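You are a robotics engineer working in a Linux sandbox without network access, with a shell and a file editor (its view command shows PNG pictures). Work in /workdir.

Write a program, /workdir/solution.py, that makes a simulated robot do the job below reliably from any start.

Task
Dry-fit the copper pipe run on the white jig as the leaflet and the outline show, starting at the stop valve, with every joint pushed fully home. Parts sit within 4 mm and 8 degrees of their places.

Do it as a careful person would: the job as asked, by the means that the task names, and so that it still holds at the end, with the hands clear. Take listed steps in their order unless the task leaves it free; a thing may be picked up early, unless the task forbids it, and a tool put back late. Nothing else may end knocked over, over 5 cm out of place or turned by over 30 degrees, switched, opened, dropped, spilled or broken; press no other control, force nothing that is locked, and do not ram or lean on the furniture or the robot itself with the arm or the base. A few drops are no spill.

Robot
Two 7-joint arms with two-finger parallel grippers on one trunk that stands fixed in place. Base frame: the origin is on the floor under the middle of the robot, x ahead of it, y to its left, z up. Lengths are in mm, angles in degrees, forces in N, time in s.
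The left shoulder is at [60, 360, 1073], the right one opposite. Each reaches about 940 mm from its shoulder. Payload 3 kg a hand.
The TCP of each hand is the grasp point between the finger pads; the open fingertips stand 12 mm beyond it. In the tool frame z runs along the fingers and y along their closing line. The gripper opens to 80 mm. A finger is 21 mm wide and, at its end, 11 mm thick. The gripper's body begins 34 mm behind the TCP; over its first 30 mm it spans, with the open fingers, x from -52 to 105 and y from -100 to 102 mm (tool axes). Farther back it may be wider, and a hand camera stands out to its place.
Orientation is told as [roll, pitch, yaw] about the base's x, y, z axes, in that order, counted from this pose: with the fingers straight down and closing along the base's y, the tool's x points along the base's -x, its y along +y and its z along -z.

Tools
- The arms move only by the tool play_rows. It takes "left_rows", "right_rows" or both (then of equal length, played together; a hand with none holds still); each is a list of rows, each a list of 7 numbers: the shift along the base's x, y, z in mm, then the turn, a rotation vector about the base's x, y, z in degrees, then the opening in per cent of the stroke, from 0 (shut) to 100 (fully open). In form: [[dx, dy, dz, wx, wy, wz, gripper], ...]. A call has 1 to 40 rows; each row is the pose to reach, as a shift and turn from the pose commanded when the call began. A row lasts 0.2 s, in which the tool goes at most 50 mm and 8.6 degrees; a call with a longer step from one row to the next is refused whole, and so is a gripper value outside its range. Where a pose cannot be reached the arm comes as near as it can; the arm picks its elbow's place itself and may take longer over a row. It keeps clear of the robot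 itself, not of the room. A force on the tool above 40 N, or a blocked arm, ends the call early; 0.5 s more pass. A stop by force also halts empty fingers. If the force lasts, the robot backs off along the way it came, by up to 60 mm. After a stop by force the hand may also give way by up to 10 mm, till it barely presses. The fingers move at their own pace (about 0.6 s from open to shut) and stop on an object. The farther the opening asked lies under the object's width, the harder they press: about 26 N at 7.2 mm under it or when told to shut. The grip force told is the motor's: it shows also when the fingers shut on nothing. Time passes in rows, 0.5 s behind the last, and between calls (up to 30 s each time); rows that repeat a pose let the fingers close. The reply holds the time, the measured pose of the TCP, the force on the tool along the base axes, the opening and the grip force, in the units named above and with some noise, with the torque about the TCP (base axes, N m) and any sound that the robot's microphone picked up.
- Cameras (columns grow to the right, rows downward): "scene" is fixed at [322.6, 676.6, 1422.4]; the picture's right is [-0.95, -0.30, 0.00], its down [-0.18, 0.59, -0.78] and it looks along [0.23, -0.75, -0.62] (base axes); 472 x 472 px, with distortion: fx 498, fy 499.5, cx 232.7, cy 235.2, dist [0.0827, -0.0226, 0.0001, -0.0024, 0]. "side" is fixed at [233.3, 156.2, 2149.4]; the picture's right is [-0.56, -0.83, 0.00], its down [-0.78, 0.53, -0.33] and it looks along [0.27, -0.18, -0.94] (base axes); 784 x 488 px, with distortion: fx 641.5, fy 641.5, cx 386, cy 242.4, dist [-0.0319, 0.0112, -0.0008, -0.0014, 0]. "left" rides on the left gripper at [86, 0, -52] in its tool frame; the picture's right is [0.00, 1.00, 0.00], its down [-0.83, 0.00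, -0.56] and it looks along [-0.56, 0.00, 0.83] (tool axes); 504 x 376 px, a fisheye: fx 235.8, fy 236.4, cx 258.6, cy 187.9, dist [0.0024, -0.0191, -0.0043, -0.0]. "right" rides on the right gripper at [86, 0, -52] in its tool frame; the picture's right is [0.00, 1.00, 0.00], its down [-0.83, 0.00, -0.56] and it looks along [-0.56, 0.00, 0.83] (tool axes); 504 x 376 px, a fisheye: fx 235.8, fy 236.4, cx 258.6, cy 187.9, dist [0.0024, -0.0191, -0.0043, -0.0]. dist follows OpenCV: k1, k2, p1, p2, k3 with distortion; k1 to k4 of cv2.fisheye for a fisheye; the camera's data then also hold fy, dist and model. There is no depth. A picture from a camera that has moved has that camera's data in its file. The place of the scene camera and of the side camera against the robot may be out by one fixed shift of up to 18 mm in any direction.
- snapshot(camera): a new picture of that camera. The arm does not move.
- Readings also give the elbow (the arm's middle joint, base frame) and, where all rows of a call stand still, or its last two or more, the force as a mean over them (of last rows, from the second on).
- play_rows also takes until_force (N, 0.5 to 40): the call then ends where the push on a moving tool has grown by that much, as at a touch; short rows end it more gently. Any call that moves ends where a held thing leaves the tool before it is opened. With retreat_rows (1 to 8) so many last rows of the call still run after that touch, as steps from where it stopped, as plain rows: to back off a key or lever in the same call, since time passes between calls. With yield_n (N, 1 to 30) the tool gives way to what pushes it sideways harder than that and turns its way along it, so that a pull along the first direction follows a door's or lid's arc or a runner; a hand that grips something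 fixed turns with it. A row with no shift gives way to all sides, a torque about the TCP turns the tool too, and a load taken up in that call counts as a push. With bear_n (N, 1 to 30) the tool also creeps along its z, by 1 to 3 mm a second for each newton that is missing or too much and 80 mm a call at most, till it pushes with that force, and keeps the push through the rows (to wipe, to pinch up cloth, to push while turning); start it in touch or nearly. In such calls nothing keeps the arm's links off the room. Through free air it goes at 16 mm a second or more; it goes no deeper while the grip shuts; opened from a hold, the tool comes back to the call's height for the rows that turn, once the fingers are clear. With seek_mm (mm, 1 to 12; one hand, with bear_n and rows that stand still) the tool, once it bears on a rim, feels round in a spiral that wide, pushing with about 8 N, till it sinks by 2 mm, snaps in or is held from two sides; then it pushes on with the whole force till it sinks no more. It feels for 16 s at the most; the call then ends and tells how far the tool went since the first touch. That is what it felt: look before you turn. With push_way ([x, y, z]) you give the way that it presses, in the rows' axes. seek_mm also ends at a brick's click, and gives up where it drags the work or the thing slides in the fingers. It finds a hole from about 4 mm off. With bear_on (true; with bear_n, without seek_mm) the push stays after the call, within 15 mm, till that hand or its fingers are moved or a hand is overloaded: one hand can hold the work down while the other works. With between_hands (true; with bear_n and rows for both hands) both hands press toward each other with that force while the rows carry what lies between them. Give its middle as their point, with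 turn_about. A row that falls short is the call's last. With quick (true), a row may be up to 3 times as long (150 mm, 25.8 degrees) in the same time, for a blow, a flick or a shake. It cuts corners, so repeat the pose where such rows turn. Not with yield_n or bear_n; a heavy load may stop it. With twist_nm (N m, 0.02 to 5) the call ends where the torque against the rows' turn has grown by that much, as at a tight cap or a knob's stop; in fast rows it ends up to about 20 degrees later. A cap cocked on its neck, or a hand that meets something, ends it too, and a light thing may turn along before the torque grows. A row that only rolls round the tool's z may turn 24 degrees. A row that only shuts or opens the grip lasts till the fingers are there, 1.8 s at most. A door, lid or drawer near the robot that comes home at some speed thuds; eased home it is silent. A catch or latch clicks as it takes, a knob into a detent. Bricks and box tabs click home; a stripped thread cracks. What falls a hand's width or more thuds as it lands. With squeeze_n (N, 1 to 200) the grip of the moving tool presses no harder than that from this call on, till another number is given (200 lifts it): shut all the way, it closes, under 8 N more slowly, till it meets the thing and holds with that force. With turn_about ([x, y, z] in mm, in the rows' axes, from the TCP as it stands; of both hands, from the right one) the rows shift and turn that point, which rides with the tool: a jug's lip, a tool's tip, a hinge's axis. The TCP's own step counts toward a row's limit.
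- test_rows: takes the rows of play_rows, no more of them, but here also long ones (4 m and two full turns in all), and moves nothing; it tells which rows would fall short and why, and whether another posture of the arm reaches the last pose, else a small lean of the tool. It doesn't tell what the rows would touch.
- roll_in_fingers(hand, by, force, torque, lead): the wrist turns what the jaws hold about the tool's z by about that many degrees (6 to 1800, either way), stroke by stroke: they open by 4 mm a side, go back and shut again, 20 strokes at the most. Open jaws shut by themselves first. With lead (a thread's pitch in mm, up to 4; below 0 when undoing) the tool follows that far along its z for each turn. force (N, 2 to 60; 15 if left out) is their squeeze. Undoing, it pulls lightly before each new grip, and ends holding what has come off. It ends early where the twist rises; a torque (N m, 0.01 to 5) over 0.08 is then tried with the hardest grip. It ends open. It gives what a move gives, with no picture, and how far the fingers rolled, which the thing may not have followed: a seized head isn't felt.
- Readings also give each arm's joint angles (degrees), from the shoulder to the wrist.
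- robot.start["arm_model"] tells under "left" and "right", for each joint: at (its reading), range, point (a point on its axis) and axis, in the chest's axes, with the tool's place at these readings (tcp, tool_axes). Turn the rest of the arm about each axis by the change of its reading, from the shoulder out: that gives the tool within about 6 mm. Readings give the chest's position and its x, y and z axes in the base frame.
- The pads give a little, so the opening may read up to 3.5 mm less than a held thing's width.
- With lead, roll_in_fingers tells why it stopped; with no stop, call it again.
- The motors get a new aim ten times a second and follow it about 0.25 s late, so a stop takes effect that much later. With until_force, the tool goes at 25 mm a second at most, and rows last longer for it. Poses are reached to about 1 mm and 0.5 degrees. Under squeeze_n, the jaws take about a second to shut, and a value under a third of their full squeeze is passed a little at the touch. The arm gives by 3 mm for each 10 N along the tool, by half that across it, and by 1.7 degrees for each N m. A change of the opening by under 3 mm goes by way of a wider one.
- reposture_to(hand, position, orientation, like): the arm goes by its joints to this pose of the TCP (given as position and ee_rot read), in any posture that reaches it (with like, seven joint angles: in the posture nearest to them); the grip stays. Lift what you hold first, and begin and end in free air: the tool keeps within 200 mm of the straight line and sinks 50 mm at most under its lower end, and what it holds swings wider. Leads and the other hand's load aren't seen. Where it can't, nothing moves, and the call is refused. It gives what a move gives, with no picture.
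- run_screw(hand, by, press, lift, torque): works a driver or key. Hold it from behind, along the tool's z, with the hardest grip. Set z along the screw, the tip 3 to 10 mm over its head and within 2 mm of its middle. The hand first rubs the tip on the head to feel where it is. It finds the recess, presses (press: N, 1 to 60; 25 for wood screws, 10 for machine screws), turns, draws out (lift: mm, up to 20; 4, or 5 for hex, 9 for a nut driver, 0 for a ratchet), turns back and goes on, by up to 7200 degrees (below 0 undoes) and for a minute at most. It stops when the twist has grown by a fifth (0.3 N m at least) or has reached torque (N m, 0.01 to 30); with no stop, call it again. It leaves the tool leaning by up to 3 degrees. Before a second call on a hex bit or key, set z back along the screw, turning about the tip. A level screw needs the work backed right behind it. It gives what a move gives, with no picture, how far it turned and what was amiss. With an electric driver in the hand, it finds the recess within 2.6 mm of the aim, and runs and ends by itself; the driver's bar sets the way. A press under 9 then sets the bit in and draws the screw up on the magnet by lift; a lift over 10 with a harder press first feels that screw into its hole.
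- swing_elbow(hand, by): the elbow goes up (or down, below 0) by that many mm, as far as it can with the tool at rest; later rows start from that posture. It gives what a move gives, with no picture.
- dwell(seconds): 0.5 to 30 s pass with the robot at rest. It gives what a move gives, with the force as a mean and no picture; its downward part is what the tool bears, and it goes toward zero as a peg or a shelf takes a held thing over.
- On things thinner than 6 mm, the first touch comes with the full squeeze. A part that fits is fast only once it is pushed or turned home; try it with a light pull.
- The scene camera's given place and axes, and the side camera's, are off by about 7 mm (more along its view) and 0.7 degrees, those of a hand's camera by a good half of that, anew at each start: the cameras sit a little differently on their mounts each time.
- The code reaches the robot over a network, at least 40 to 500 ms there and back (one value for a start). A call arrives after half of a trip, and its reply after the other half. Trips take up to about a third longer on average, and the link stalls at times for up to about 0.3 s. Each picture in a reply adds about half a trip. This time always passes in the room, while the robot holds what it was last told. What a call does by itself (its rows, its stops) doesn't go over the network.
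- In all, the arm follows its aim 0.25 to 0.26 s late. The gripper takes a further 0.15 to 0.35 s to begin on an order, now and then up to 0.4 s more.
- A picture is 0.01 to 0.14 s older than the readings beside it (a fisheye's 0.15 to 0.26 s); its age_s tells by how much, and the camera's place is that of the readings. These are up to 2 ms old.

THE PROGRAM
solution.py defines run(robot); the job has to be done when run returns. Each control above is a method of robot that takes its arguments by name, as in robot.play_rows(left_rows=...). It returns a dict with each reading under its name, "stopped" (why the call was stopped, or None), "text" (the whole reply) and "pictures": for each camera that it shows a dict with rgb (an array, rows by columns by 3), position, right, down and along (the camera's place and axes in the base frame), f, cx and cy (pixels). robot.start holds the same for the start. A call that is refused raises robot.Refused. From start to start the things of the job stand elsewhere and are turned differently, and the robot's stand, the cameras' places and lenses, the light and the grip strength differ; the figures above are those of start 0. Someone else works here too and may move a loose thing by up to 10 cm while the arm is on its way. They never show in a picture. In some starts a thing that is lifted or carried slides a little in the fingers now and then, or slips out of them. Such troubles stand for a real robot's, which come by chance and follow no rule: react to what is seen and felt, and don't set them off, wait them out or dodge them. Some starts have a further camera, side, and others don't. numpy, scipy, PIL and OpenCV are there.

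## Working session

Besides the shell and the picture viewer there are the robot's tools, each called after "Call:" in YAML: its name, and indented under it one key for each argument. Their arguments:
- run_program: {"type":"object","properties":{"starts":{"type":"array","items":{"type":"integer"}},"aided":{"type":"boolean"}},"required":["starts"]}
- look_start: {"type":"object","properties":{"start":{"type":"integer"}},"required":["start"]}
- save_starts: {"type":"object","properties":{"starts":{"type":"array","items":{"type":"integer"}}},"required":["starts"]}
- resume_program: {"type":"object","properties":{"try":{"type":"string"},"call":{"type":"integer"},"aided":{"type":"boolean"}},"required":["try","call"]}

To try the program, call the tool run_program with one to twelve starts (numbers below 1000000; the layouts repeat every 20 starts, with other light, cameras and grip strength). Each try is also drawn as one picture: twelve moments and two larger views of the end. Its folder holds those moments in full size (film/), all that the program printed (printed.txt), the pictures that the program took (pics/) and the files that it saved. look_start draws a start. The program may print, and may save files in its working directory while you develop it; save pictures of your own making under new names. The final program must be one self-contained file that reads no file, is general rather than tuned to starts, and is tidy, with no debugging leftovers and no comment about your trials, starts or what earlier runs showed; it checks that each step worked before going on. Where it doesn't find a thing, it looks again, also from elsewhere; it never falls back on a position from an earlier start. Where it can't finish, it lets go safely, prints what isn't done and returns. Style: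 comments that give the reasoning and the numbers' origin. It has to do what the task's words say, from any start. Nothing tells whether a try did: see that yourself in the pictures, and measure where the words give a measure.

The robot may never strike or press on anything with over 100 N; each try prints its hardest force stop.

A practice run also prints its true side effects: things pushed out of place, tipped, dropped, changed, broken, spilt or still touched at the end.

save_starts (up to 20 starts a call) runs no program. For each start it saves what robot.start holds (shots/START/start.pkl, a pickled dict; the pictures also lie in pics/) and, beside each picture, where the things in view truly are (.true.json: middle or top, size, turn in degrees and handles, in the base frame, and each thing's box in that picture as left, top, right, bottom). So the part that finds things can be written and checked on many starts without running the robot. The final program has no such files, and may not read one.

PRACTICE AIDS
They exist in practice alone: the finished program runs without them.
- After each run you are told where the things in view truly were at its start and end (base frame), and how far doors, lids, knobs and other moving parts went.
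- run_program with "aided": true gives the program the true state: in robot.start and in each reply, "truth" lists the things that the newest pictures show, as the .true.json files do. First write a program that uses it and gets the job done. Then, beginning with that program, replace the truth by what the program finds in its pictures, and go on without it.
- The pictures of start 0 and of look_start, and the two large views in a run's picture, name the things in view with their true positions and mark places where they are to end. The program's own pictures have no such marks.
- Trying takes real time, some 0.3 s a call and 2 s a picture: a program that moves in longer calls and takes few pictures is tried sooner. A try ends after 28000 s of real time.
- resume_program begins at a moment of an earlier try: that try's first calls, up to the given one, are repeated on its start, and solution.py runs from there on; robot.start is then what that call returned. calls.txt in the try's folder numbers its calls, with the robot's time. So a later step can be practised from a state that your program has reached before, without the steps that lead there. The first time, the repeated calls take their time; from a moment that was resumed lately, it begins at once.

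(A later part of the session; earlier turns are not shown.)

View /workdir/v/a.png

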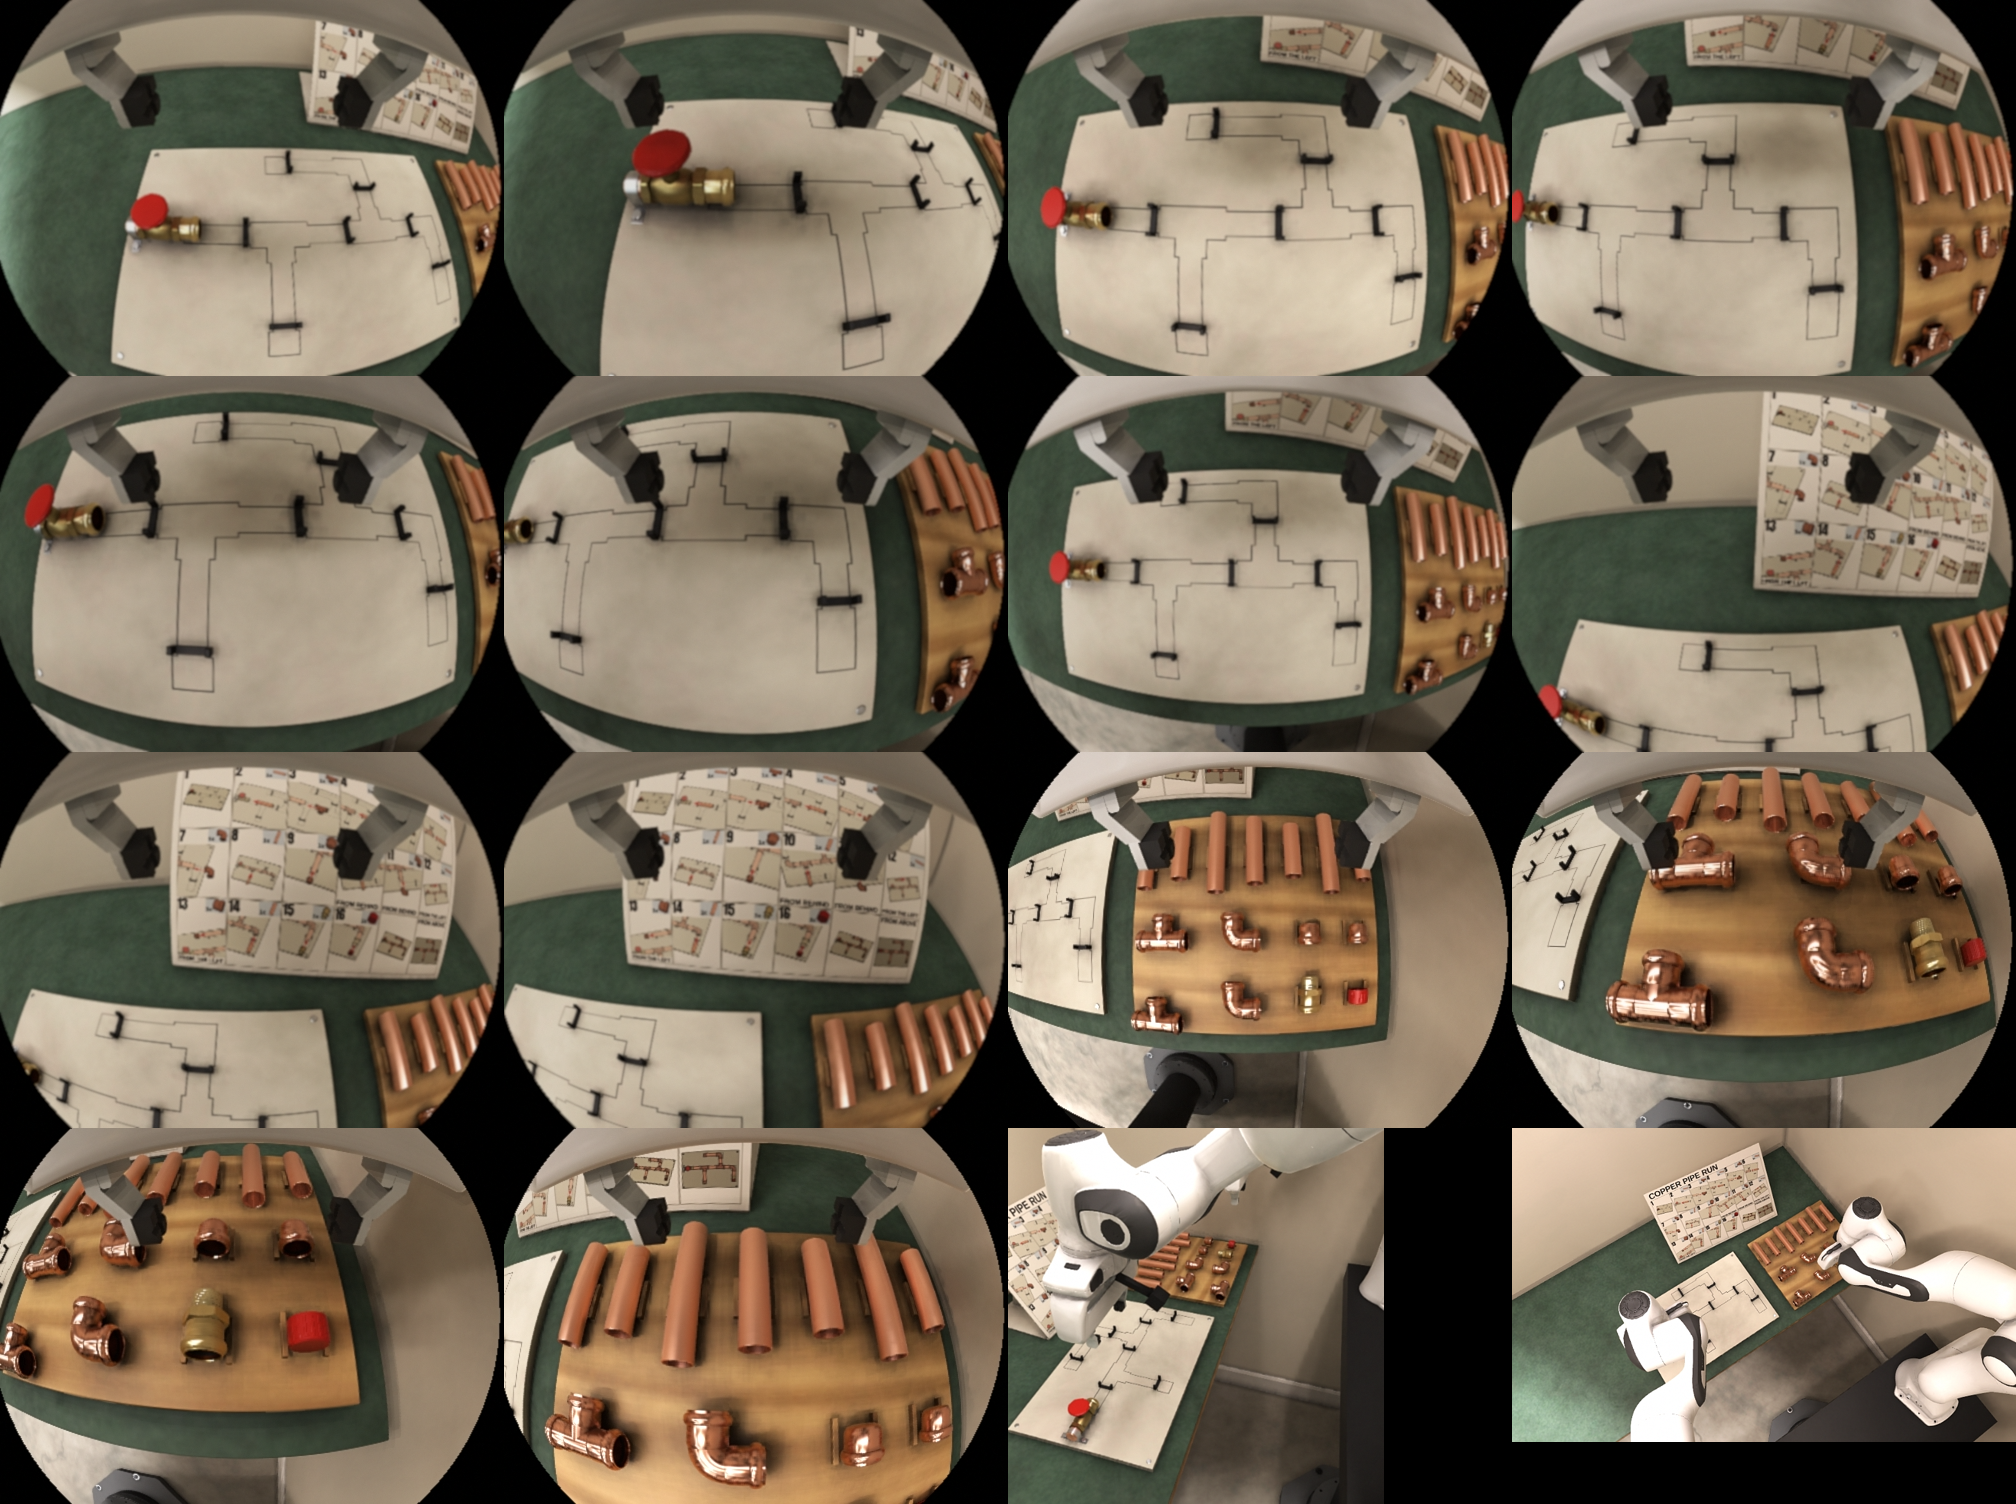

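```bash
cd /workdir; mkdir -p dev; cat > dev/cam0.py <<'E'
import numpy as np, cv2
def project(c,P):
    P=np.asarray(P,float); R=np.array([c['right'],c['down'],c['along']]); q=(P-c['position'])@R.T
    d=c['dist']
    if c['model']=='fisheye':
        r=np.hypot(q[...,0],q[...,1])+1e-9; t=np.arctan2(r,q[...,2]); t2=t*t
        td=t*(1+t2*(d[0]+t2*(d[1]+t2*(d[2]+t2*d[3])))); x=td*q[...,0]/r; y=td*q[...,1]/r
    else:
        a=q[...,0]/q[...,2]; b=q[...,1]/q[...,2]; r2=a*a+b*b; k=1+r2*(d[0]+r2*(d[1]+r2*d[4]))
        x=a*k+2*d[2]*a*b+d[3]*(r2+2*a*a); y=b*k+d[2]*(r2+2*b*b)+2*d[3]*a*b
    return np.stack([c['f']*x+c['cx'],c['fy']*y+c['cy']],-1)
def ortho(c,x0,x1,y0,y1,z,s):
    X,Y=np.meshgrid(np.arange(x1,x0,-1/s),np.arange(y1,y0,-1/s),indexing='ij')
    uv=project(c,np.stack([X,Y,np.full_like(X,z)],-1)).astype(np.float32)
    return cv2.remap(c['rgb'],uv[...,0],uv[...,1],cv2.INTER_CUBIC)
E
python3 -c "
import sys;sys.path.insert(0,'dev')
from cam0 import *
import pickle
from PIL import Image
P=pickle.load(open('runs/003_start0/pics.pkl','rb'))
print(P[0][1].keys())
for z in (744,748,752,756):
    a=[ortho(P[i][0],480,800,-140,360,z,1).astype(float).mean(2) for i in (0,2,4,5,6)]
    a=[x-cv2.GaussianBlur(x,(0,0),3) for x in a]
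    print(z,[round(float((a[1]*b)[30:290,30:300].sum()/np.sqrt((a[1]**2)[30:290,30:300].sum()*(b**2)[30:290,30:300].sum())),2) for b in a])
im=ortho(P[2][0],480,800,-140,360,752,3)
for x in range(500,800,50): cv2.line(im,(0,(800-x)*3),(20,(800-x)*3),(255,0,0)); cv2.putText(im,str(x),(22,(800-x)*3),0,.5,(255,0,0))
for y in range(-100,360,50): cv2.line(im,((360-y)*3,0),((360-y)*3,20),(255,0,0)); cv2.putText(im,str(y),((360-y)*3,35),0,.5,(255,0,0))
Image.fromarray(im).save('v/a.png')
"
```

```text
dict_keys(['stopped', 'text', 'taken', 'truth'])
744 [-0.04, 1.0, 0.03, -0.07, 0.73]
748 [0.11, 1.0, 0.08, -0.03, 0.78]
752 [0.25, 1.0, 0.29, 0.22, 0.79]
756 [0.33, 1.0, 0.44, 0.3, 0.75]
```

View /workdir/v/a.png

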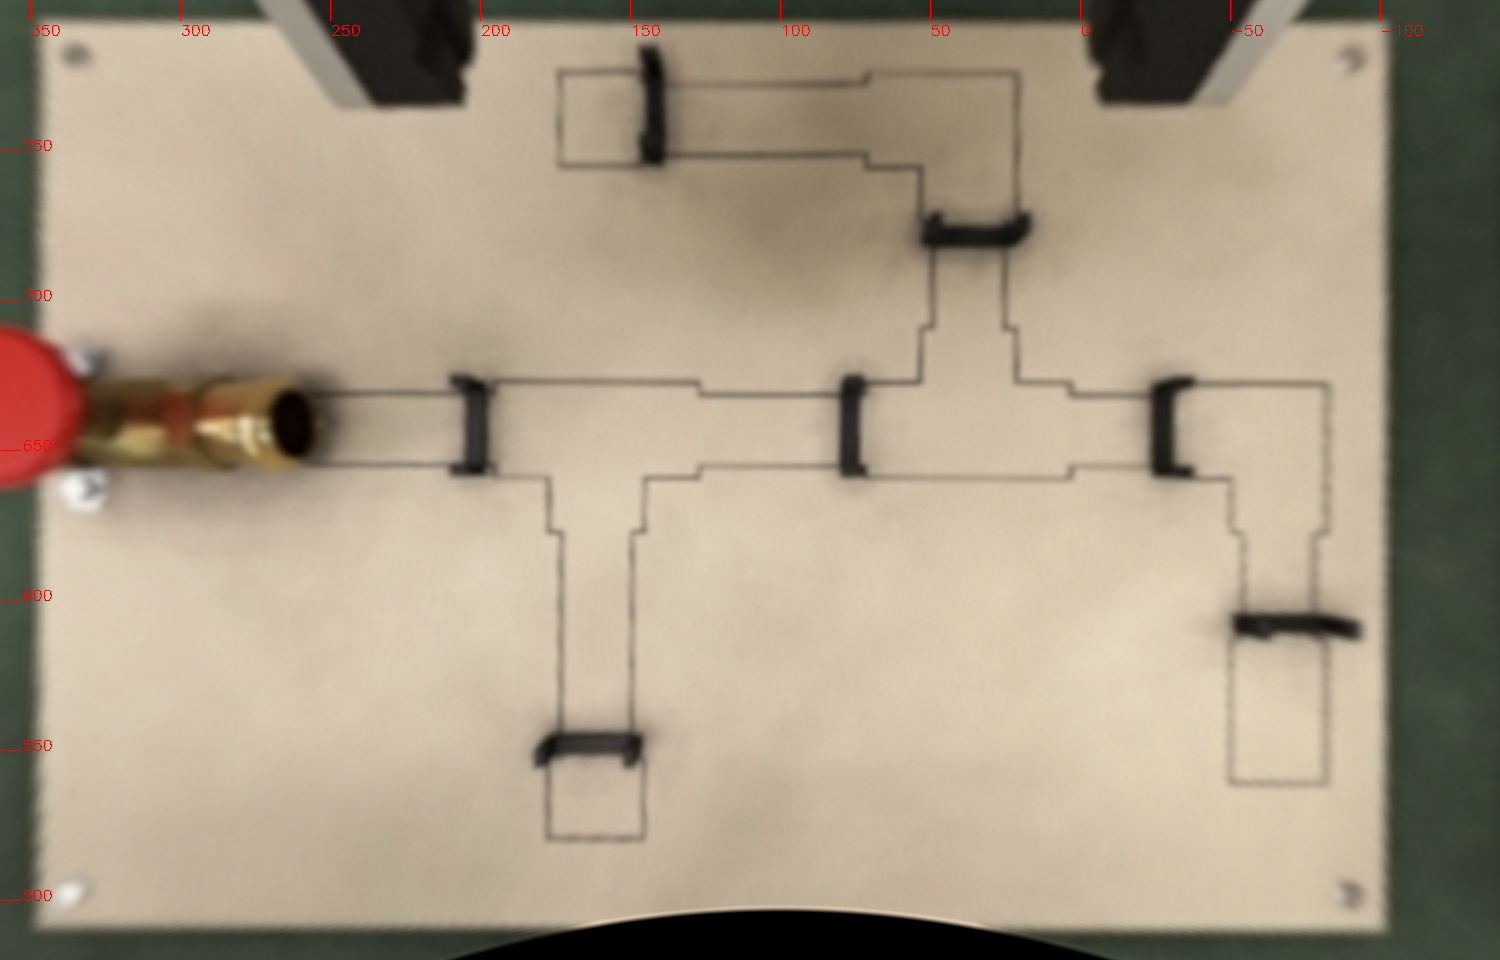

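```bash
cd /workdir; cat > dev/base0.py <<'E'
import numpy as np, pickle, cv2
from scipy.spatial.transform import Rotation as Rot
R0=np.diag([-1.,1,-1])
def ori(r,p,y): return Rot.from_euler('xyz',[r,p,y],degrees=True).as_matrix()@R0
class B:
    def __init__(s,robot):
        s.robot=robot; s.r=robot.start; s.pics=[]; s.g={h:min(100,s.r[h+'_width']/.8) for h in('left','right')}
        s.cmd={h:s.pose(h) for h in ('left','right')}
    def pose(s,h): return np.array(s.r[h+'_position']),ori(*s.r[h+'_ee_rot'])
    def show(s,h,tag=''):
        r=s.r; print(tag,h,'t',r['time'],r['stopped'],r[h+'_position'],r[h+'_ee_rot'],'F',r[h+'_force'],'T',r[h+'_ft_torque'],'w',r[h+'_width'],r[h+'_finger_force'],
            {k:v for k,v in r.items() if k not in('text','pictures','truth','stopped','time') and not k.startswith(('left','right','chest'))})
    def move(s,h,p,R=None,g=None,step=35,still=2,tag='',**kw):
        p0,Ra=s.cmd[h]
        if R is None: R=Ra
        if np.shape(R)==(3,): R=ori(*R)
        if g is not None: s.g[h]=g
        d=np.array(p,float)-p0; w=Rot.from_matrix(R@Ra.T).as_rotvec(degrees=True)
        n=int(max(1,np.ceil(np.linalg.norm(d)/step),np.ceil(np.linalg.norm(w)/7.5)))
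        rows=[[*(d*k/n),*(w*k/n),s.g[h]] for k in list(range(1,n+1))+[n]*still]
        s.r=s.robot.play_rows(**{h+'_rows':[[float(v) for v in x] for x in rows]},**kw)
        s.cmd[h]=(np.array(p,float),R) if not s.r['stopped'] else s.pose(h)
        s.show(h,tag+str(np.round(p,1)))
        return s.r
    def snap(s,h,tag=''):
        r=s.robot.snapshot(camera=h); s.pics.append(dict(pic=r['pictures'][h],cam=h,tag=tag,r={k:v for k,v in s.r.items() if k not in('pictures','arm_model')},truth=r.get('truth')))
        pickle.dump(s.pics,open('pics.pkl','wb'))
        return r
    def look(s,h,target,e,dist,tag=''):
        R=ori(*e); c=np.array(target)-R@np.array([-.5627,0,.8266])*dist
        s.move(h,c-R@np.array([86,0,-52.]),R); s.snap(h,tag)
E
cat > dev/e2.py <<'E'
def run(robot):
    b=B(robot)
    b.move('left',[640,200,950],[0,0,0],still=0)
    for k in range(3): b.r=robot.dwell(seconds=.5); b.show('left')
    print(b.r['text'])
    for k in range(1,6): b.move('left',[640+.4*k,200,950-.4*k],still=0)
    for k in range(4,-2,-1): b.move('left',[640+.4*k,200,950-.4*k],still=0)
    for t,e,d in [([650,130,752],[0,25,0],230),([650,130,752],[0,0,0],260),([650,130,752],[0,15,-45],240),([650,130,752],[0,15,-90],240),([650,130,752],[0,15,-135],240),([650,130,752],[0,15,-45],300),([620,130,752],[0,15,40],240),([620,130,752],[0,15,80],240),([650,100,752],[-25,10,0],240),([650,130,752],[20,10,0],240)]:
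        b.look('left',t,e,d,'cal')
    b.move('left',[600,200,900],[0,0,0])
    b.move('left',[610,235,790],[0,0,0]); b.snap('left','valve')
    b.move('left',[660,225,800],[0,0,0]); b.snap('left','valve')
    b.move('left',[560,235,790],[0,-15,0]); b.snap('left','valve')
    b.move('left',[600,200,880],[0,0,0])
    b.move('left',[600,160,880],[0,0,90]); 
    b.move('left',[657,190,795],[0,0,90]); b.snap('left','valve')
    b.move('left',[600,160,880],[0,0,90]); 
    b.move('left',[560,160,880],[0,0,0]); 
    b.move('left',[530,161,785],[0,-10,0]); b.snap('left','clip')
    b.move('left',[570,161,785],[0,0,0],g=30,still=5); b.snap('left','clip')
    b.move('left',[560,161,885],[0,0,0],g=100)
    b.move('left',[450,350,1000],[0,0,0])
    b.move('right',[560,-200,1000],[0,0,0])
    for t,e,d in [([630,30,752],[0,15,0],230),([650,30,752],[0,0,0],260),([650,60,752],[0,15,45],240),([650,80,752],[0,15,90],240),([650,60,752],[0,15,135],240),([650,60,752],[0,0,45],300),([620,0,752],[0,15,-40],240),([650,60,752],[25,10,0],240),([620,0,752],[-15,10,0],240)]:
        b.look('right',t,e,d,'cal')
    b.move('right',[600,-200,900],[0,0,0])
    for t in ([615,-210,769],[532,-309,769],[614,-394,769],[539,-394,768],[533,-460,767],[726,-228,765]):
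        b.look('right',t,[0,30,0],125,'top')
        b.move('right',np.array(t)+[0,0,60],[0,0,0])
        b.move('right',np.array(t)+[0,0,32],[0,0,0]); b.snap('right','obl')
        b.move('right',np.array(t)+[0,0,80],[0,0,0])
    b.move('right',[600,-350,900],[0,0,90])
    for t in ([614,-394,769],[539,-394,768],[533,-440,767],[690,-228,765]):
        b.move('right',np.array(t)+[0,20,35],[0,0,90]); b.snap('right','side')
    b.move('right',[600,-350,950],[0,0,90])
E
cat dev/base0.py dev/e2.py > solution.py
```

```text
(no output)
```

Call:
run_program:
  starts: [0]

```text
start 0: the program ran to its end; ended at 159 s after 120 calls; force stops 5, the hardest at 40 N; side effects: none; picture: runs/004_start0/film.png
truly, at the start (base frame, mm): medium copper pipe middle [726.0, -328.0, 765.0], turned -90.0 degrees; beaded copper tee middle [615.0, -210.0, 769.0], turned -90.0 degrees; medium copper pipe middle [726.0, -178.0, 765.0], turned -90.0 degrees; beaded copper tee middle [510.0, -200.0, 769.0], turned -90.0 degrees; short copper pipe middle [726.0, -478.0, 765.0], turned -90.0 degrees; beaded copper elbow middle [615.0, -309.0, 769.0], turned -90.0 degrees; long copper pipe middle [726.0, -428.0, 765.0], turned -90.0 degrees; copper stop end middle [614.0, -394.0, 769.0], turned -90.0 degrees; short copper pipe middle [726.0, -228.0, 765.0], turned -90.0 degrees; beaded copper elbow middle [532.0, -309.0, 769.0], turned -90.0 degrees; long copper pipe middle [726.0, -278.0, 765.0], turned -90.0 degrees; copper stop end middle [613.0, -460.0, 769.0], turned -90.0 degrees; short copper pipe middle [726.0, -378.0, 765.0], turned -90.0 degrees; brass tap adaptor middle [539.0, -394.0, 768.0], turned -90.0 degrees; thread cap middle [533.0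, -460.0, 767.0], turned -90.0 degrees; copper kit board middle [638.0, -328.0, 750.0], turned -90.0 degrees
truly, at the end (base frame, mm): medium copper pipe middle [726.0, -328.0, 765.0], turned -90.0 degrees; beaded copper tee middle [615.0, -210.0, 769.0], turned -90.0 degrees; medium copper pipe middle [726.0, -178.0, 765.0], turned -90.0 degrees; beaded copper tee middle [510.0, -200.0, 769.0], turned -90.0 degrees; short copper pipe middle [726.0, -478.0, 765.0], turned -90.0 degrees; beaded copper elbow middle [615.0, -309.0, 769.0], turned -90.0 degrees; long copper pipe middle [726.0, -428.0, 765.0], turned -90.0 degrees; copper stop end middle [614.0, -394.0, 769.0], turned -90.0 degrees; short copper pipe middle [726.0, -228.0, 765.0], turned -90.0 degrees; beaded copper elbow middle [532.0, -309.0, 769.0], turned -90.0 degrees; long copper pipe middle [726.0, -278.0, 765.0], turned -90.0 degrees; copper stop end middle [613.0, -460.0, 769.0], turned -90.0 degrees; short copper pipe middle [726.0, -378.0, 765.0], turned -90.0 degrees; brass tap adaptor middle [539.0, -394.0, 768.0], turned -90.0 degrees; thread cap middle [533.0, -460.0, 767.0], turned -90.0 degrees; copper kit board middle [638.0, -328.0, 750.0], turned -90.0 degrees
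row 2 (right hand)': 'the force on the tool passed its limit at 40 N (the readings are from after the stop); the commanded pose is now the measured one'}
[ 765.2 -228.   801.6] right t 138.3 None [749.8, -242.4, 805.3] [0.0, 28.0, -0.2] F [-0.4, 0.1, 1.0] T [0.01, -0.01, -0.03] w 80.2 0.0 {'stops so far': '5, the hardest at 40 N'}
[ 726 -228  825] right t 140.9 None [710.0, -241.5, 826.3] [0.3, -1.9, -0.1] F [-0.2, 0.5, 0.0] T [0.02, -0.03, -0.02] w 80.2 0.1 {'stops so far': '5, the hardest at 40 N'}
[ 726 -228  797] right t 142.2 None [711.5, -242.4, 797.5] [0.3, -1.9, -0.1] F [-0.2, -0.2, -0.7] T [-0.01, 0.02, 0.0] w 80.2 0.0 {'stops so far': '5, the hardest at 40 N'}
[ 726 -228  845] right t 143.9 None [711.3, -243.2, 845.6] [0.3, -1.9, -0.1] F [-0.8, -0.6, -0.7] T [-0.01, -0.01, 0.0] w 80.2 0.1 {'stops so far': '5, the hardest at 40 N'}
[ 600 -350  900] right t 147.4 None [583.9, -364.2, 901.2] [0.3, -1.8, 89.9] F [-0.1, 0.0, -0.5] T [0.05, 0.01, 0.03] w 80.2 0.1 {'stops so far': '5, the hardest at 40 N'}
[ 614 -374  804] right t 148.9 stopped in row 5 (right hand): the arm was blocked; the commanded pose is now the measured one [596.7, -384.5, 817.4] [0.4, -1.9, 90.0] F [-0.2, -0.2, 0.3] T [-0.02, -0.04, 0.02] w 80.2 0.0 {'the right forearm leant on something, up to 41 N': '', 'stops so far': '6, the hardest at 40 N', 'stopped in row 5 (right hand)': 'the arm was blocked; the commanded pose is now the measured one'}
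[ 539 -374  803] right t 150.6 None [538.5, -375.4, 801.4] [-0.1, -0.2, 89.8] F [0.6, -0.5, -0.4] T [-0.01, -0.02, 0.02] w 80.2 0.1 {'the right forearm leant on something, up to 9 N': '', 'stops so far': '6, the hardest at 40 N'}
[ 533 -420  802] right t 152.9 stopped in row 3 (right hand): the arm was blocked (forearm on something outside); the commanded pose is now the measured one [535.5, -408.3, 802.3] [-0.1, -0.4, 90.2] F [0.2, -0.4, -0.4] T [0.01, 0.0, 0.03] w 80.2 0.0 {'the right forearm leant on something, up to 29 N': '', 'stops so far': '7, the hardest at 40 N', 'stopped in row 3 (right hand)': 'the arm was blocked (forearm on something outside); the commanded pose is now the measured one'}
[ 690 -208  800] right t 155.8 None [689.2, -208.8, 800.9] [0.1, 0.2, 90.2] F [0.2, -0.1, 0.5] T [0.01, -0.03, -0.01] w 80.2 0.1 {'stops so far': '7, the hardest at 40 N'}
[ 600 -350  950] right t 158.5 None [598.9, -350.8, 949.1] [0.1, 0.2, 90.2] F [-0.4, -0.4, -0.3] T [0.03, -0.02, 0.04] w 80.2 0.0 {'stops so far': '7, the hardest at 40 N'}
```

```bash
cd /workdir; cut -c1-330 runs/004_start0/printed.txt | grep -v "^left_\|^right_\|^chest" | head -72 | sed 's/ w [0-9.]* [0-9.]* {}//; s/ T \[[^]]*\]//' | cut -c1-230
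```

```text
[640 200 950] left t 2.5 None [637.1, 199.1, 950.4] [0.0, 0.1, 0.0] F [-0.4, 0.2, 0.1]
 left t 3.6 None [637.6, 199.2, 950.3] [0.0, 0.0, 0.0] F [-0.1, -0.4, 0.5]
 left t 4.8 None [637.6, 199.3, 950.3] [0.0, 0.0, 0.0] F [0.1, 1.0, 0.4]
 left t 5.9 None [637.6, 199.3, 950.3] [0.0, 0.0, 0.0] F [-0.4, 0.0, -0.1]
time: 5.9
[640.4 200.  949.6] left t 6.8 None [638.8, 198.9, 950.4] [0.0, 0.0, 0.0] F [0.8, 0.2, 0.0]
[640.8 200.  949.2] left t 7.6 None [639.9, 199.1, 950.3] [0.0, 0.0, 0.0] F [-0.3, -0.9, -0.3]
[641.2 200.  948.8] left t 8.5 None [639.8, 199.1, 950.2] [0.0, 0.0, 0.0] F [0.0, -0.2, 0.6]
[641.6 200.  948.4] left t 9.4 None [641.7, 198.4, 949.3] [0.0, 0.0, 0.1] F [-0.3, 0.5, 0.1]
[642. 200. 948.] left t 10.2 None [642.4, 199.5, 948.0] [0.0, 0.0, 0.0] F [0.0, 0.4, 0.4]
[641.6 200.  948.4] left t 11.1 None [641.2, 199.5, 948.0] [0.0, 0.0, 0.0] F [0.5, 0.1, -0.4]
[641.2 200.  948.8] left t 11.9 None [641.2, 199.5, 948.0] [0.0, 0.0, 0.0] F [0.6, 0.6, -0.4]
[640.8 200.  949.2] left t 12.8 None [640.9, 200.4, 949.1] [0.0, 0.0, 0.0] F [0.1, 0.5, 0.1]
[640.4 200.  949.6] left t 13.7 None [640.3, 199.3, 948.9] [0.0, 0.0, 0.0] F [-0.8, 0.1, 0.3]
[640. 200. 950.] left t 14.5 None [640.2, 199.1, 949.8] [0.0, 0.0, 0.0] F [0.6, 0.2, -0.6]
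[639.6 200.  950.4] left t 15.4 None [639.3, 198.9, 949.7] [0.0, 0.0, 0.0] F [0.9, 0.2, 0.6]
[669.  130.  895.5] left t 17.3 None [669.8, 128.6, 894.5] [0.0, 25.1, 0.1] F [-0.3, 0.1, 0.2]
[589.7 130.  914.9] left t 19.3 None [590.3, 129.0, 914.8] [0.0, -0.1, 0.3] F [0.3, 0.4, 0.7]
[643.3 136.7 906.1] left t 22.0 None [643.2, 137.8, 905.5] [0.0, 15.1, -45.0] F [0.0, 0.7, -1.2]
[650.  139.5 906.1] left t 24.5 None [649.6, 140.1, 904.8] [-0.2, 15.1, -90.2] F [0.3, -0.1, 0.1]
[656.7 136.7 906.1] left t 27.2 None [656.9, 137.3, 905.9] [0.0, 15.0, -135.0] F [-0.2, 0.6, 0.1]
[629.3 150.7 962.7] left t 30.9 None [630.2, 150.5, 962.0] [0.1, 15.1, -45.0] F [-0.2, -1.0, -0.3]
[612.7 123.9 906.1] left t 34.6 None [613.2, 124.8, 905.8] [0.1, 15.0, 40.1] F [0.1, 0.0, 0.0]
[618.4 120.7 906.1] left t 37.1 None [619.1, 119.8, 905.6] [0.0, 15.1, 80.1] F [-0.2, -0.2, 0.7]
[624.7 161.9 891.2] left t 40.6 None [624.9, 162.4, 890.7] [-25.1, 10.1, 0.0] F [-0.1, -0.4, -0.2]
[625.6  79.9 896. ] left t 43.1 None [625.9, 79.8, 896.0] [20.0, 9.6, 0.1] F [-0.4, 0.1, -0.7]
[600 200 900] left t 45.2 None [600.0, 201.4, 899.8] [0.1, 0.0, -0.1] F [0.3, -0.1, -0.4]
[610 235 790] left t 47.1 None [608.9, 234.6, 789.3] [0.1, 0.0, -0.1] F [0.0, 0.0, 0.1]
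[660 225 800] left t 48.5 stopped in row 3 (left hand): the force on the tool passed its limit at 40 N (the readings are from after the stop); the commanded pose is now the measured one [633.7, 227.3, 792.1] [0.5, 1.0, 2.1] F [-4.
[560 235 790] left t 50.5 None [561.4, 236.7, 789.8] [0.2, -15.0, -0.7] F [-0.3, -1.1, 1.3] w 79.9 0.0 {'stops so far': '1, the hardest at 40 N'}
[600 200 880] left t 52.3 None [599.8, 201.5, 881.4] [0.1, -0.2, -0.8] F [1.0, 0.0, 0.2] w 79.9 0.0 {'stops so far': '1, the hardest at 40 N'}
[600 160 880] left t 55.8 None [600.9, 160.3, 881.4] [0.0, 0.2, 89.5] F [0.2, -0.8, -0.6] w 79.9 0.2 {'stops so far': '1, the hardest at 40 N'}
[657 190 795] left t 57.6 None [656.4, 187.7, 796.6] [0.1, 0.2, 89.5] F [0.8, -0.4, -0.7] w 79.9 0.0 {'stops so far': '1, the hardest at 40 N'}
[600 160 880] left t 59.7 None [600.8, 160.7, 881.6] [0.0, 0.2, 89.5] F [-0.2, -0.6, -0.2] w 79.9 0.0 {'stops so far': '1, the hardest at 40 N'}
[560 160 880] left t 63.2 None [560.3, 159.5, 881.4] [0.1, -0.1, -0.7] F [0.9, 0.4, -0.3] w 79.9 0.2 {'stops so far': '1, the hardest at 40 N'}
[530 161 785] left t 64.9 None [530.0, 160.2, 784.6] [0.1, -9.9, -0.4] F [-0.9, -0.2, -0.9] w 79.9 0.1 {'stops so far': '1, the hardest at 40 N'}
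[570 161 785] left t 67.2 None [570.3, 160.9, 784.4] [0.2, 0.1, -0.5] F [-0.1, -0.6, -0.4] w 24.0 0.2 {'stops so far': '1, the hardest at 40 N'}
[560 161 885] left t 69.0 None [560.6, 161.4, 886.0] [-0.1, 0.2, -0.5] F [0.2, -0.6, -0.4] w 80.0 0.1 {'stops so far': '1, the hardest at 40 N'}
[ 450  350 1000] left t 71.7 None [449.1, 350.6, 1001.2] [0.2, 0.1, -0.7] F [-0.5, 0.4, 0.4] w 80.0 0.1 {'stops so far': '1, the hardest at 40 N'}
[ 560 -200 1000] right t 74.1 None [560.8, -200.0, 1001.6] [0.0, 0.0, 0.0] F [0.3, 0.4, -0.6] w 80.2 0.1 {'stops so far': '1, the hardest at 40 N'}
[623.8  30.  896.6] right t 76.8 None [624.1, 30.8, 895.2] [0.1, 14.8, -0.1] F [0.2, -0.7, 0.5] w 80.2 0.1 {'stops so far': '1, the hardest at 40 N'}
[589.7  30.  914.9] right t 78.5 None [589.2, 31.4, 915.4] [0.0, -0.1, 0.1] F [-0.4, -1.0, 0.0] w 80.2 0.0 {'stops so far': '1, the hardest at 40 N'}
[643.3  53.3 906.1] right t 81.3 None [643.7, 52.0, 906.6] [0.1, 14.7, 45.3] F [-0.5, -0.5, -0.3] w 80.2 0.0 {'stops so far': '1, the hardest at 40 N'}
[650.   70.5 906.1] right t 83.8 None [650.4, 70.8, 906.0] [-0.2, 14.9, 89.9] F [0.2, 0.2, -0.1] w 80.2 0.0 {'stops so far': '1, the hardest at 40 N'}
[656.7  53.3 906.1] right t 86.5 None [657.1, 53.6, 905.2] [-0.1, 15.0, 135.0] F [-0.8, -0.5, 0.6] w 80.2 0.0 {'stops so far': '1, the hardest at 40 N'}
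[591.4   1.4 948. ] right t 90.4 None [591.7, 0.1, 948.5] [0.0, -0.2, 45.1] F [-0.7, 0.2, 0.4] w 80.2 0.1 {'stops so far': '1, the hardest at 40 N'}
[612.7   6.1 906.1] right t 94.2 None [613.0, 6.2, 905.9] [-0.2, 14.9, -40.1] F [-0.1, 1.0, -0.4] w 80.2 0.1 {'stops so far': '1, the hardest at 40 N'}
[624.7  -1.9 891.2] right t 96.7 None [624.0, -2.4, 891.5] [25.1, 9.9, -0.1] F [-1.0, -0.8, -1.6] w 80.2 0.1 {'stops so far': '1, the hardest at 40 N'}
[596.3  37.9 899.8] right t 99.2 None [596.2, 38.5, 900.9] [-15.1, 9.7, 0.1] F [0.3, 0.2, -0.3] w 80.2 0.0 {'stops so far': '1, the hardest at 40 N'}
[ 600 -200  900] right t 101.9 None [599.8, -203.9, 898.9] [-0.1, -0.1, -0.1] F [-0.3, 0.9, 0.4] w 80.2 0.0 {'stops so far': '1, the hardest at 40 N'}
[ 654.2 -210.   805.6] right t 103.7 None [655.7, -210.0, 804.2] [0.0, 30.0, 0.2] F [-0.1, -0.5, -0.5] w 80.2 0.0 {'stops so far': '1, the hardest at 40 N'}
[ 615 -210  829] right t 105.8 None [614.8, -210.7, 829.2] [0.1, 0.0, 0.1] F [0.1, 0.7, -0.2] w 80.2 0.0 {'stops so far': '1, the hardest at 40 N'}
[ 615 -210  801] right t 107.1 None [613.7, -211.1, 799.9] [0.1, 0.1, 0.1] F [0.7, 0.0, 0.0] w 80.2 0.1 {'stops so far': '1, the hardest at 40 N'}
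[ 615 -210  849] right t 108.8 None [613.3, -210.3, 850.4] [0.1, 0.1, 0.1] F [0.0, -0.2, 0.5] w 80.2 0.0 {'stops so far': '1, the hardest at 40 N'}
[ 571.2 -309.   805.6] right t 110.6 None [569.5, -306.6, 807.6] [0.2, 29.8, 0.1] F [-0.5, 0.7, 0.0] w 80.2 0.1 {'stops so far': '1, the hardest at 40 N'}
[ 532 -309  829] right t 112.7 None [531.5, -309.0, 829.1] [-0.2, 0.2, 0.0] F [0.1, -0.3, 0.9] w 80.2 0.0 {'stops so far': '1, the hardest at 40 N'}
[ 532 -309  801] right t 114.0 None [533.6, -309.3, 801.3] [-0.1, 0.0, 0.1] F [-0.3, 0.2, 0.6] w 80.2 0.1 {'stops so far': '1, the hardest at 40 N'}
[ 532 -309  849] right t 115.6 None [532.9, -310.0, 848.3] [-0.1, 0.0, 0.0] F [0.3, 0.0, 0.9] w 80.2 0.0 {'stops so far': '1, the hardest at 40 N'}
[ 653.2 -394.   805.6] right t 117.7 None [653.9, -395.9, 802.6] [0.1, 30.1, 0.2] F [0.1, 0.3, -0.3] w 80.2 0.0 {'stops so far': '1, the hardest at 40 N'}
[ 614 -394  829] right t 119.8 None [614.4, -394.6, 826.7] [0.1, 0.0, 0.1] F [0.0, 0.1, -0.6] w 80.2 0.1 {'stops so far': '1, the hardest at 40 N'}
[ 614 -394  801] right t 121.0 None [613.2, -394.5, 801.0] [0.1, 0.1, 0.1] F [0.4, -0.4, 0.2] w 80.2 0.1 {'stops so far': '1, the hardest at 40 N'}
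[ 614 -394  849] right t 122.7 None [613.3, -394.4, 850.2] [0.1, 0.1, 0.1] F [0.1, 0.2, -0.1] w 80.2 0.0 {'stops so far': '1, the hardest at 40 N'}
[ 578.2 -394.   804.6] right t 124.6 None [577.8, -393.6, 805.2] [-0.1, 30.0, -0.1] F [-0.7, -0.7, -0.5] w 80.2 0.1 {'stops so far': '1, the hardest at 40 N'}
[ 539 -394  828] right t 126.7 None [539.2, -392.9, 828.8] [0.0, 0.1, 0.0] F [-0.1, 0.2, 0.7] w 80.2 0.0 {'stops so far': '1, the hardest at 40 N'}
[ 539 -394  800] right t 128.0 None [538.8, -391.7, 801.2] [0.0, 0.1, 0.0] F [0.4, 0.1, -0.3] w 80.2 0.1 {'stops so far': '1, the hardest at 40 N'}
[ 539 -394  848] right t 129.7 None [538.0, -393.7, 848.1] [0.0, 0.1, 0.0] F [0.2, -0.1, -0.6] w 80.2 0.2 {'stops so far': '1, the hardest at 40 N'}
[ 572.2 -460.   803.6] right t 131.3 stopped in row 5 (right hand): the force on the tool passed its limit at 40 N (the readings are from after the stop); the commanded pose is now the measured one [565.5, -437.5, 813.5] [-3.4, 22
[ 533 -460  827] right t 132.8 stopped in row 4 (right hand): the force on the tool passed its limit at 40 N (the readings are from after the stop); the commanded pose is now the measured one [552.2, -438.5, 819.6] [-2.9, 13.2, 3.
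[ 533 -460  799] right t 134.0 stopped in row 3 (right hand): the force on the tool passed its limit at 40 N (the readings are from after the stop); the commanded pose is now the measured one [547.7, -439.8, 811.8] [-4.2, 5.3, 3.9
[ 533 -460  847] right t 135.3 stopped in row 2 (right hand): the force on the tool passed its limit at 40 N (the readings are from after the stop); the commanded pose is now the measured one [541.2, -437.3, 820.5] [-2.5, 4.1, 4.6
[ 765.2 -228.   801.6] right t 138.3 None [749.8, -242.4, 805.3] [0.0, 28.0, -0.2] F [-0.4, 0.1, 1.0] w 80.2 0.0 {'stops so far': '5, the hardest at 40 N'}
[ 726 -228  825] right t 140.9 None [710.0, -241.5, 826.3] [0.3, -1.9, -0.1] F [-0.2, 0.5, 0.0] w 80.2 0.1 {'stops so far': '5, the hardest at 40 N'}
```

View /workdir/runs/004_start0/film.png

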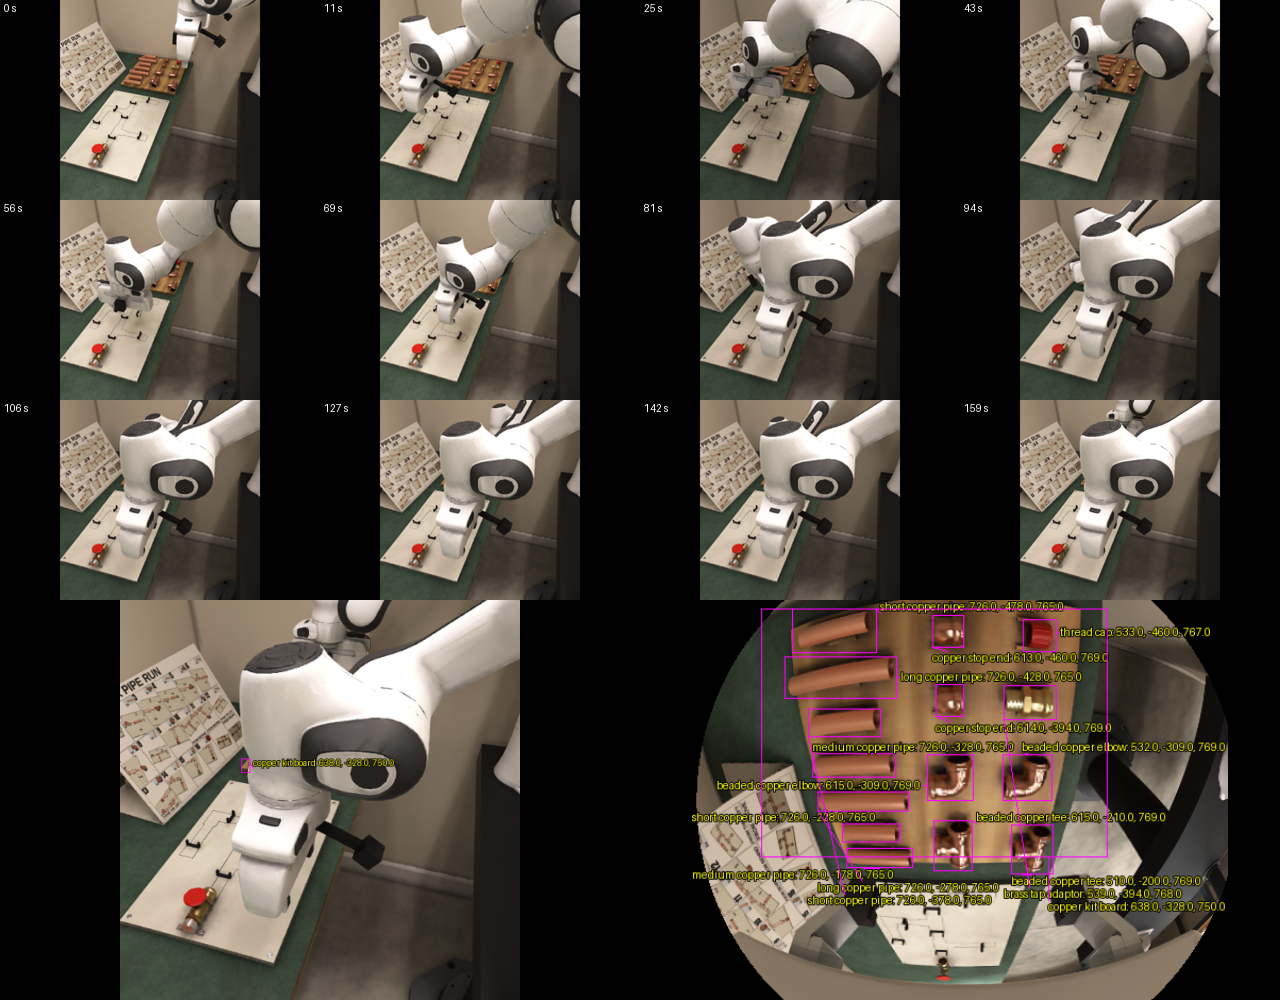

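```bash
cd /workdir; python3 -c "
from PIL import Image
import pickle
P=pickle.load(open('runs/004_start0/pics.pkl','rb'))
print([(i,p['tag']) for i,p in enumerate(P)])
ids=[i for i,p in enumerate(P) if p['tag'] in('valve','clip')]
M=Image.new('RGB',(640*3,560*2))
for k,i in enumerate(ids):
    im=Image.fromarray(P[i]['pic']['rgb']).rotate(180).crop((86,30,406,310)).resize((640,560),Image.BICUBIC); M.paste(im,((k%3)*640,(k//3)*560))
M.save('v/a.png')
ids=[i for i,p in enumerate(P) if p['tag'] in('top','obl','side')]
M=Image.new('RGB',(480*4,400*4))
for k,i in enumerate(ids):
    y=188 if P[i]['tag']=='top' else 160
    im=Image.fromarray(P[i]['pic']['rgb']).rotate(180).crop((246-96,y-80,246+96,y+80)).resize((480,400),Image.BICUBIC); M.paste(im,((k%4)*480,(k//4)*400))
M.save('v/b.png')
"
```

```text
[(0, 'cal'), (1, 'cal'), (2, 'cal'), (3, 'cal'), (4, 'cal'), (5, 'cal'), (6, 'cal'), (7, 'cal'), (8, 'cal'), (9, 'cal'), (10, 'valve'), (11, 'valve'), (12, 'valve'), (13, 'valve'), (14, 'clip'), (15, 'clip'), (16, 'cal'), (17, 'cal'), (18, 'cal'), (19, 'cal'), (20, 'cal'), (21, 'cal'), (22, 'cal'), (23, 'cal'), (24, 'cal'), (25, 'top'), (26, 'obl'), (27, 'top'), (28, 'obl'), (29, 'top'), (30, 'obl'), (31, 'top'), (32, 'obl'), (33, 'top'), (34, 'obl'), (35, 'top'), (36, 'obl'), (37, 'side'), (38, 'side'), (39, 'side'), (40, 'side')]
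```

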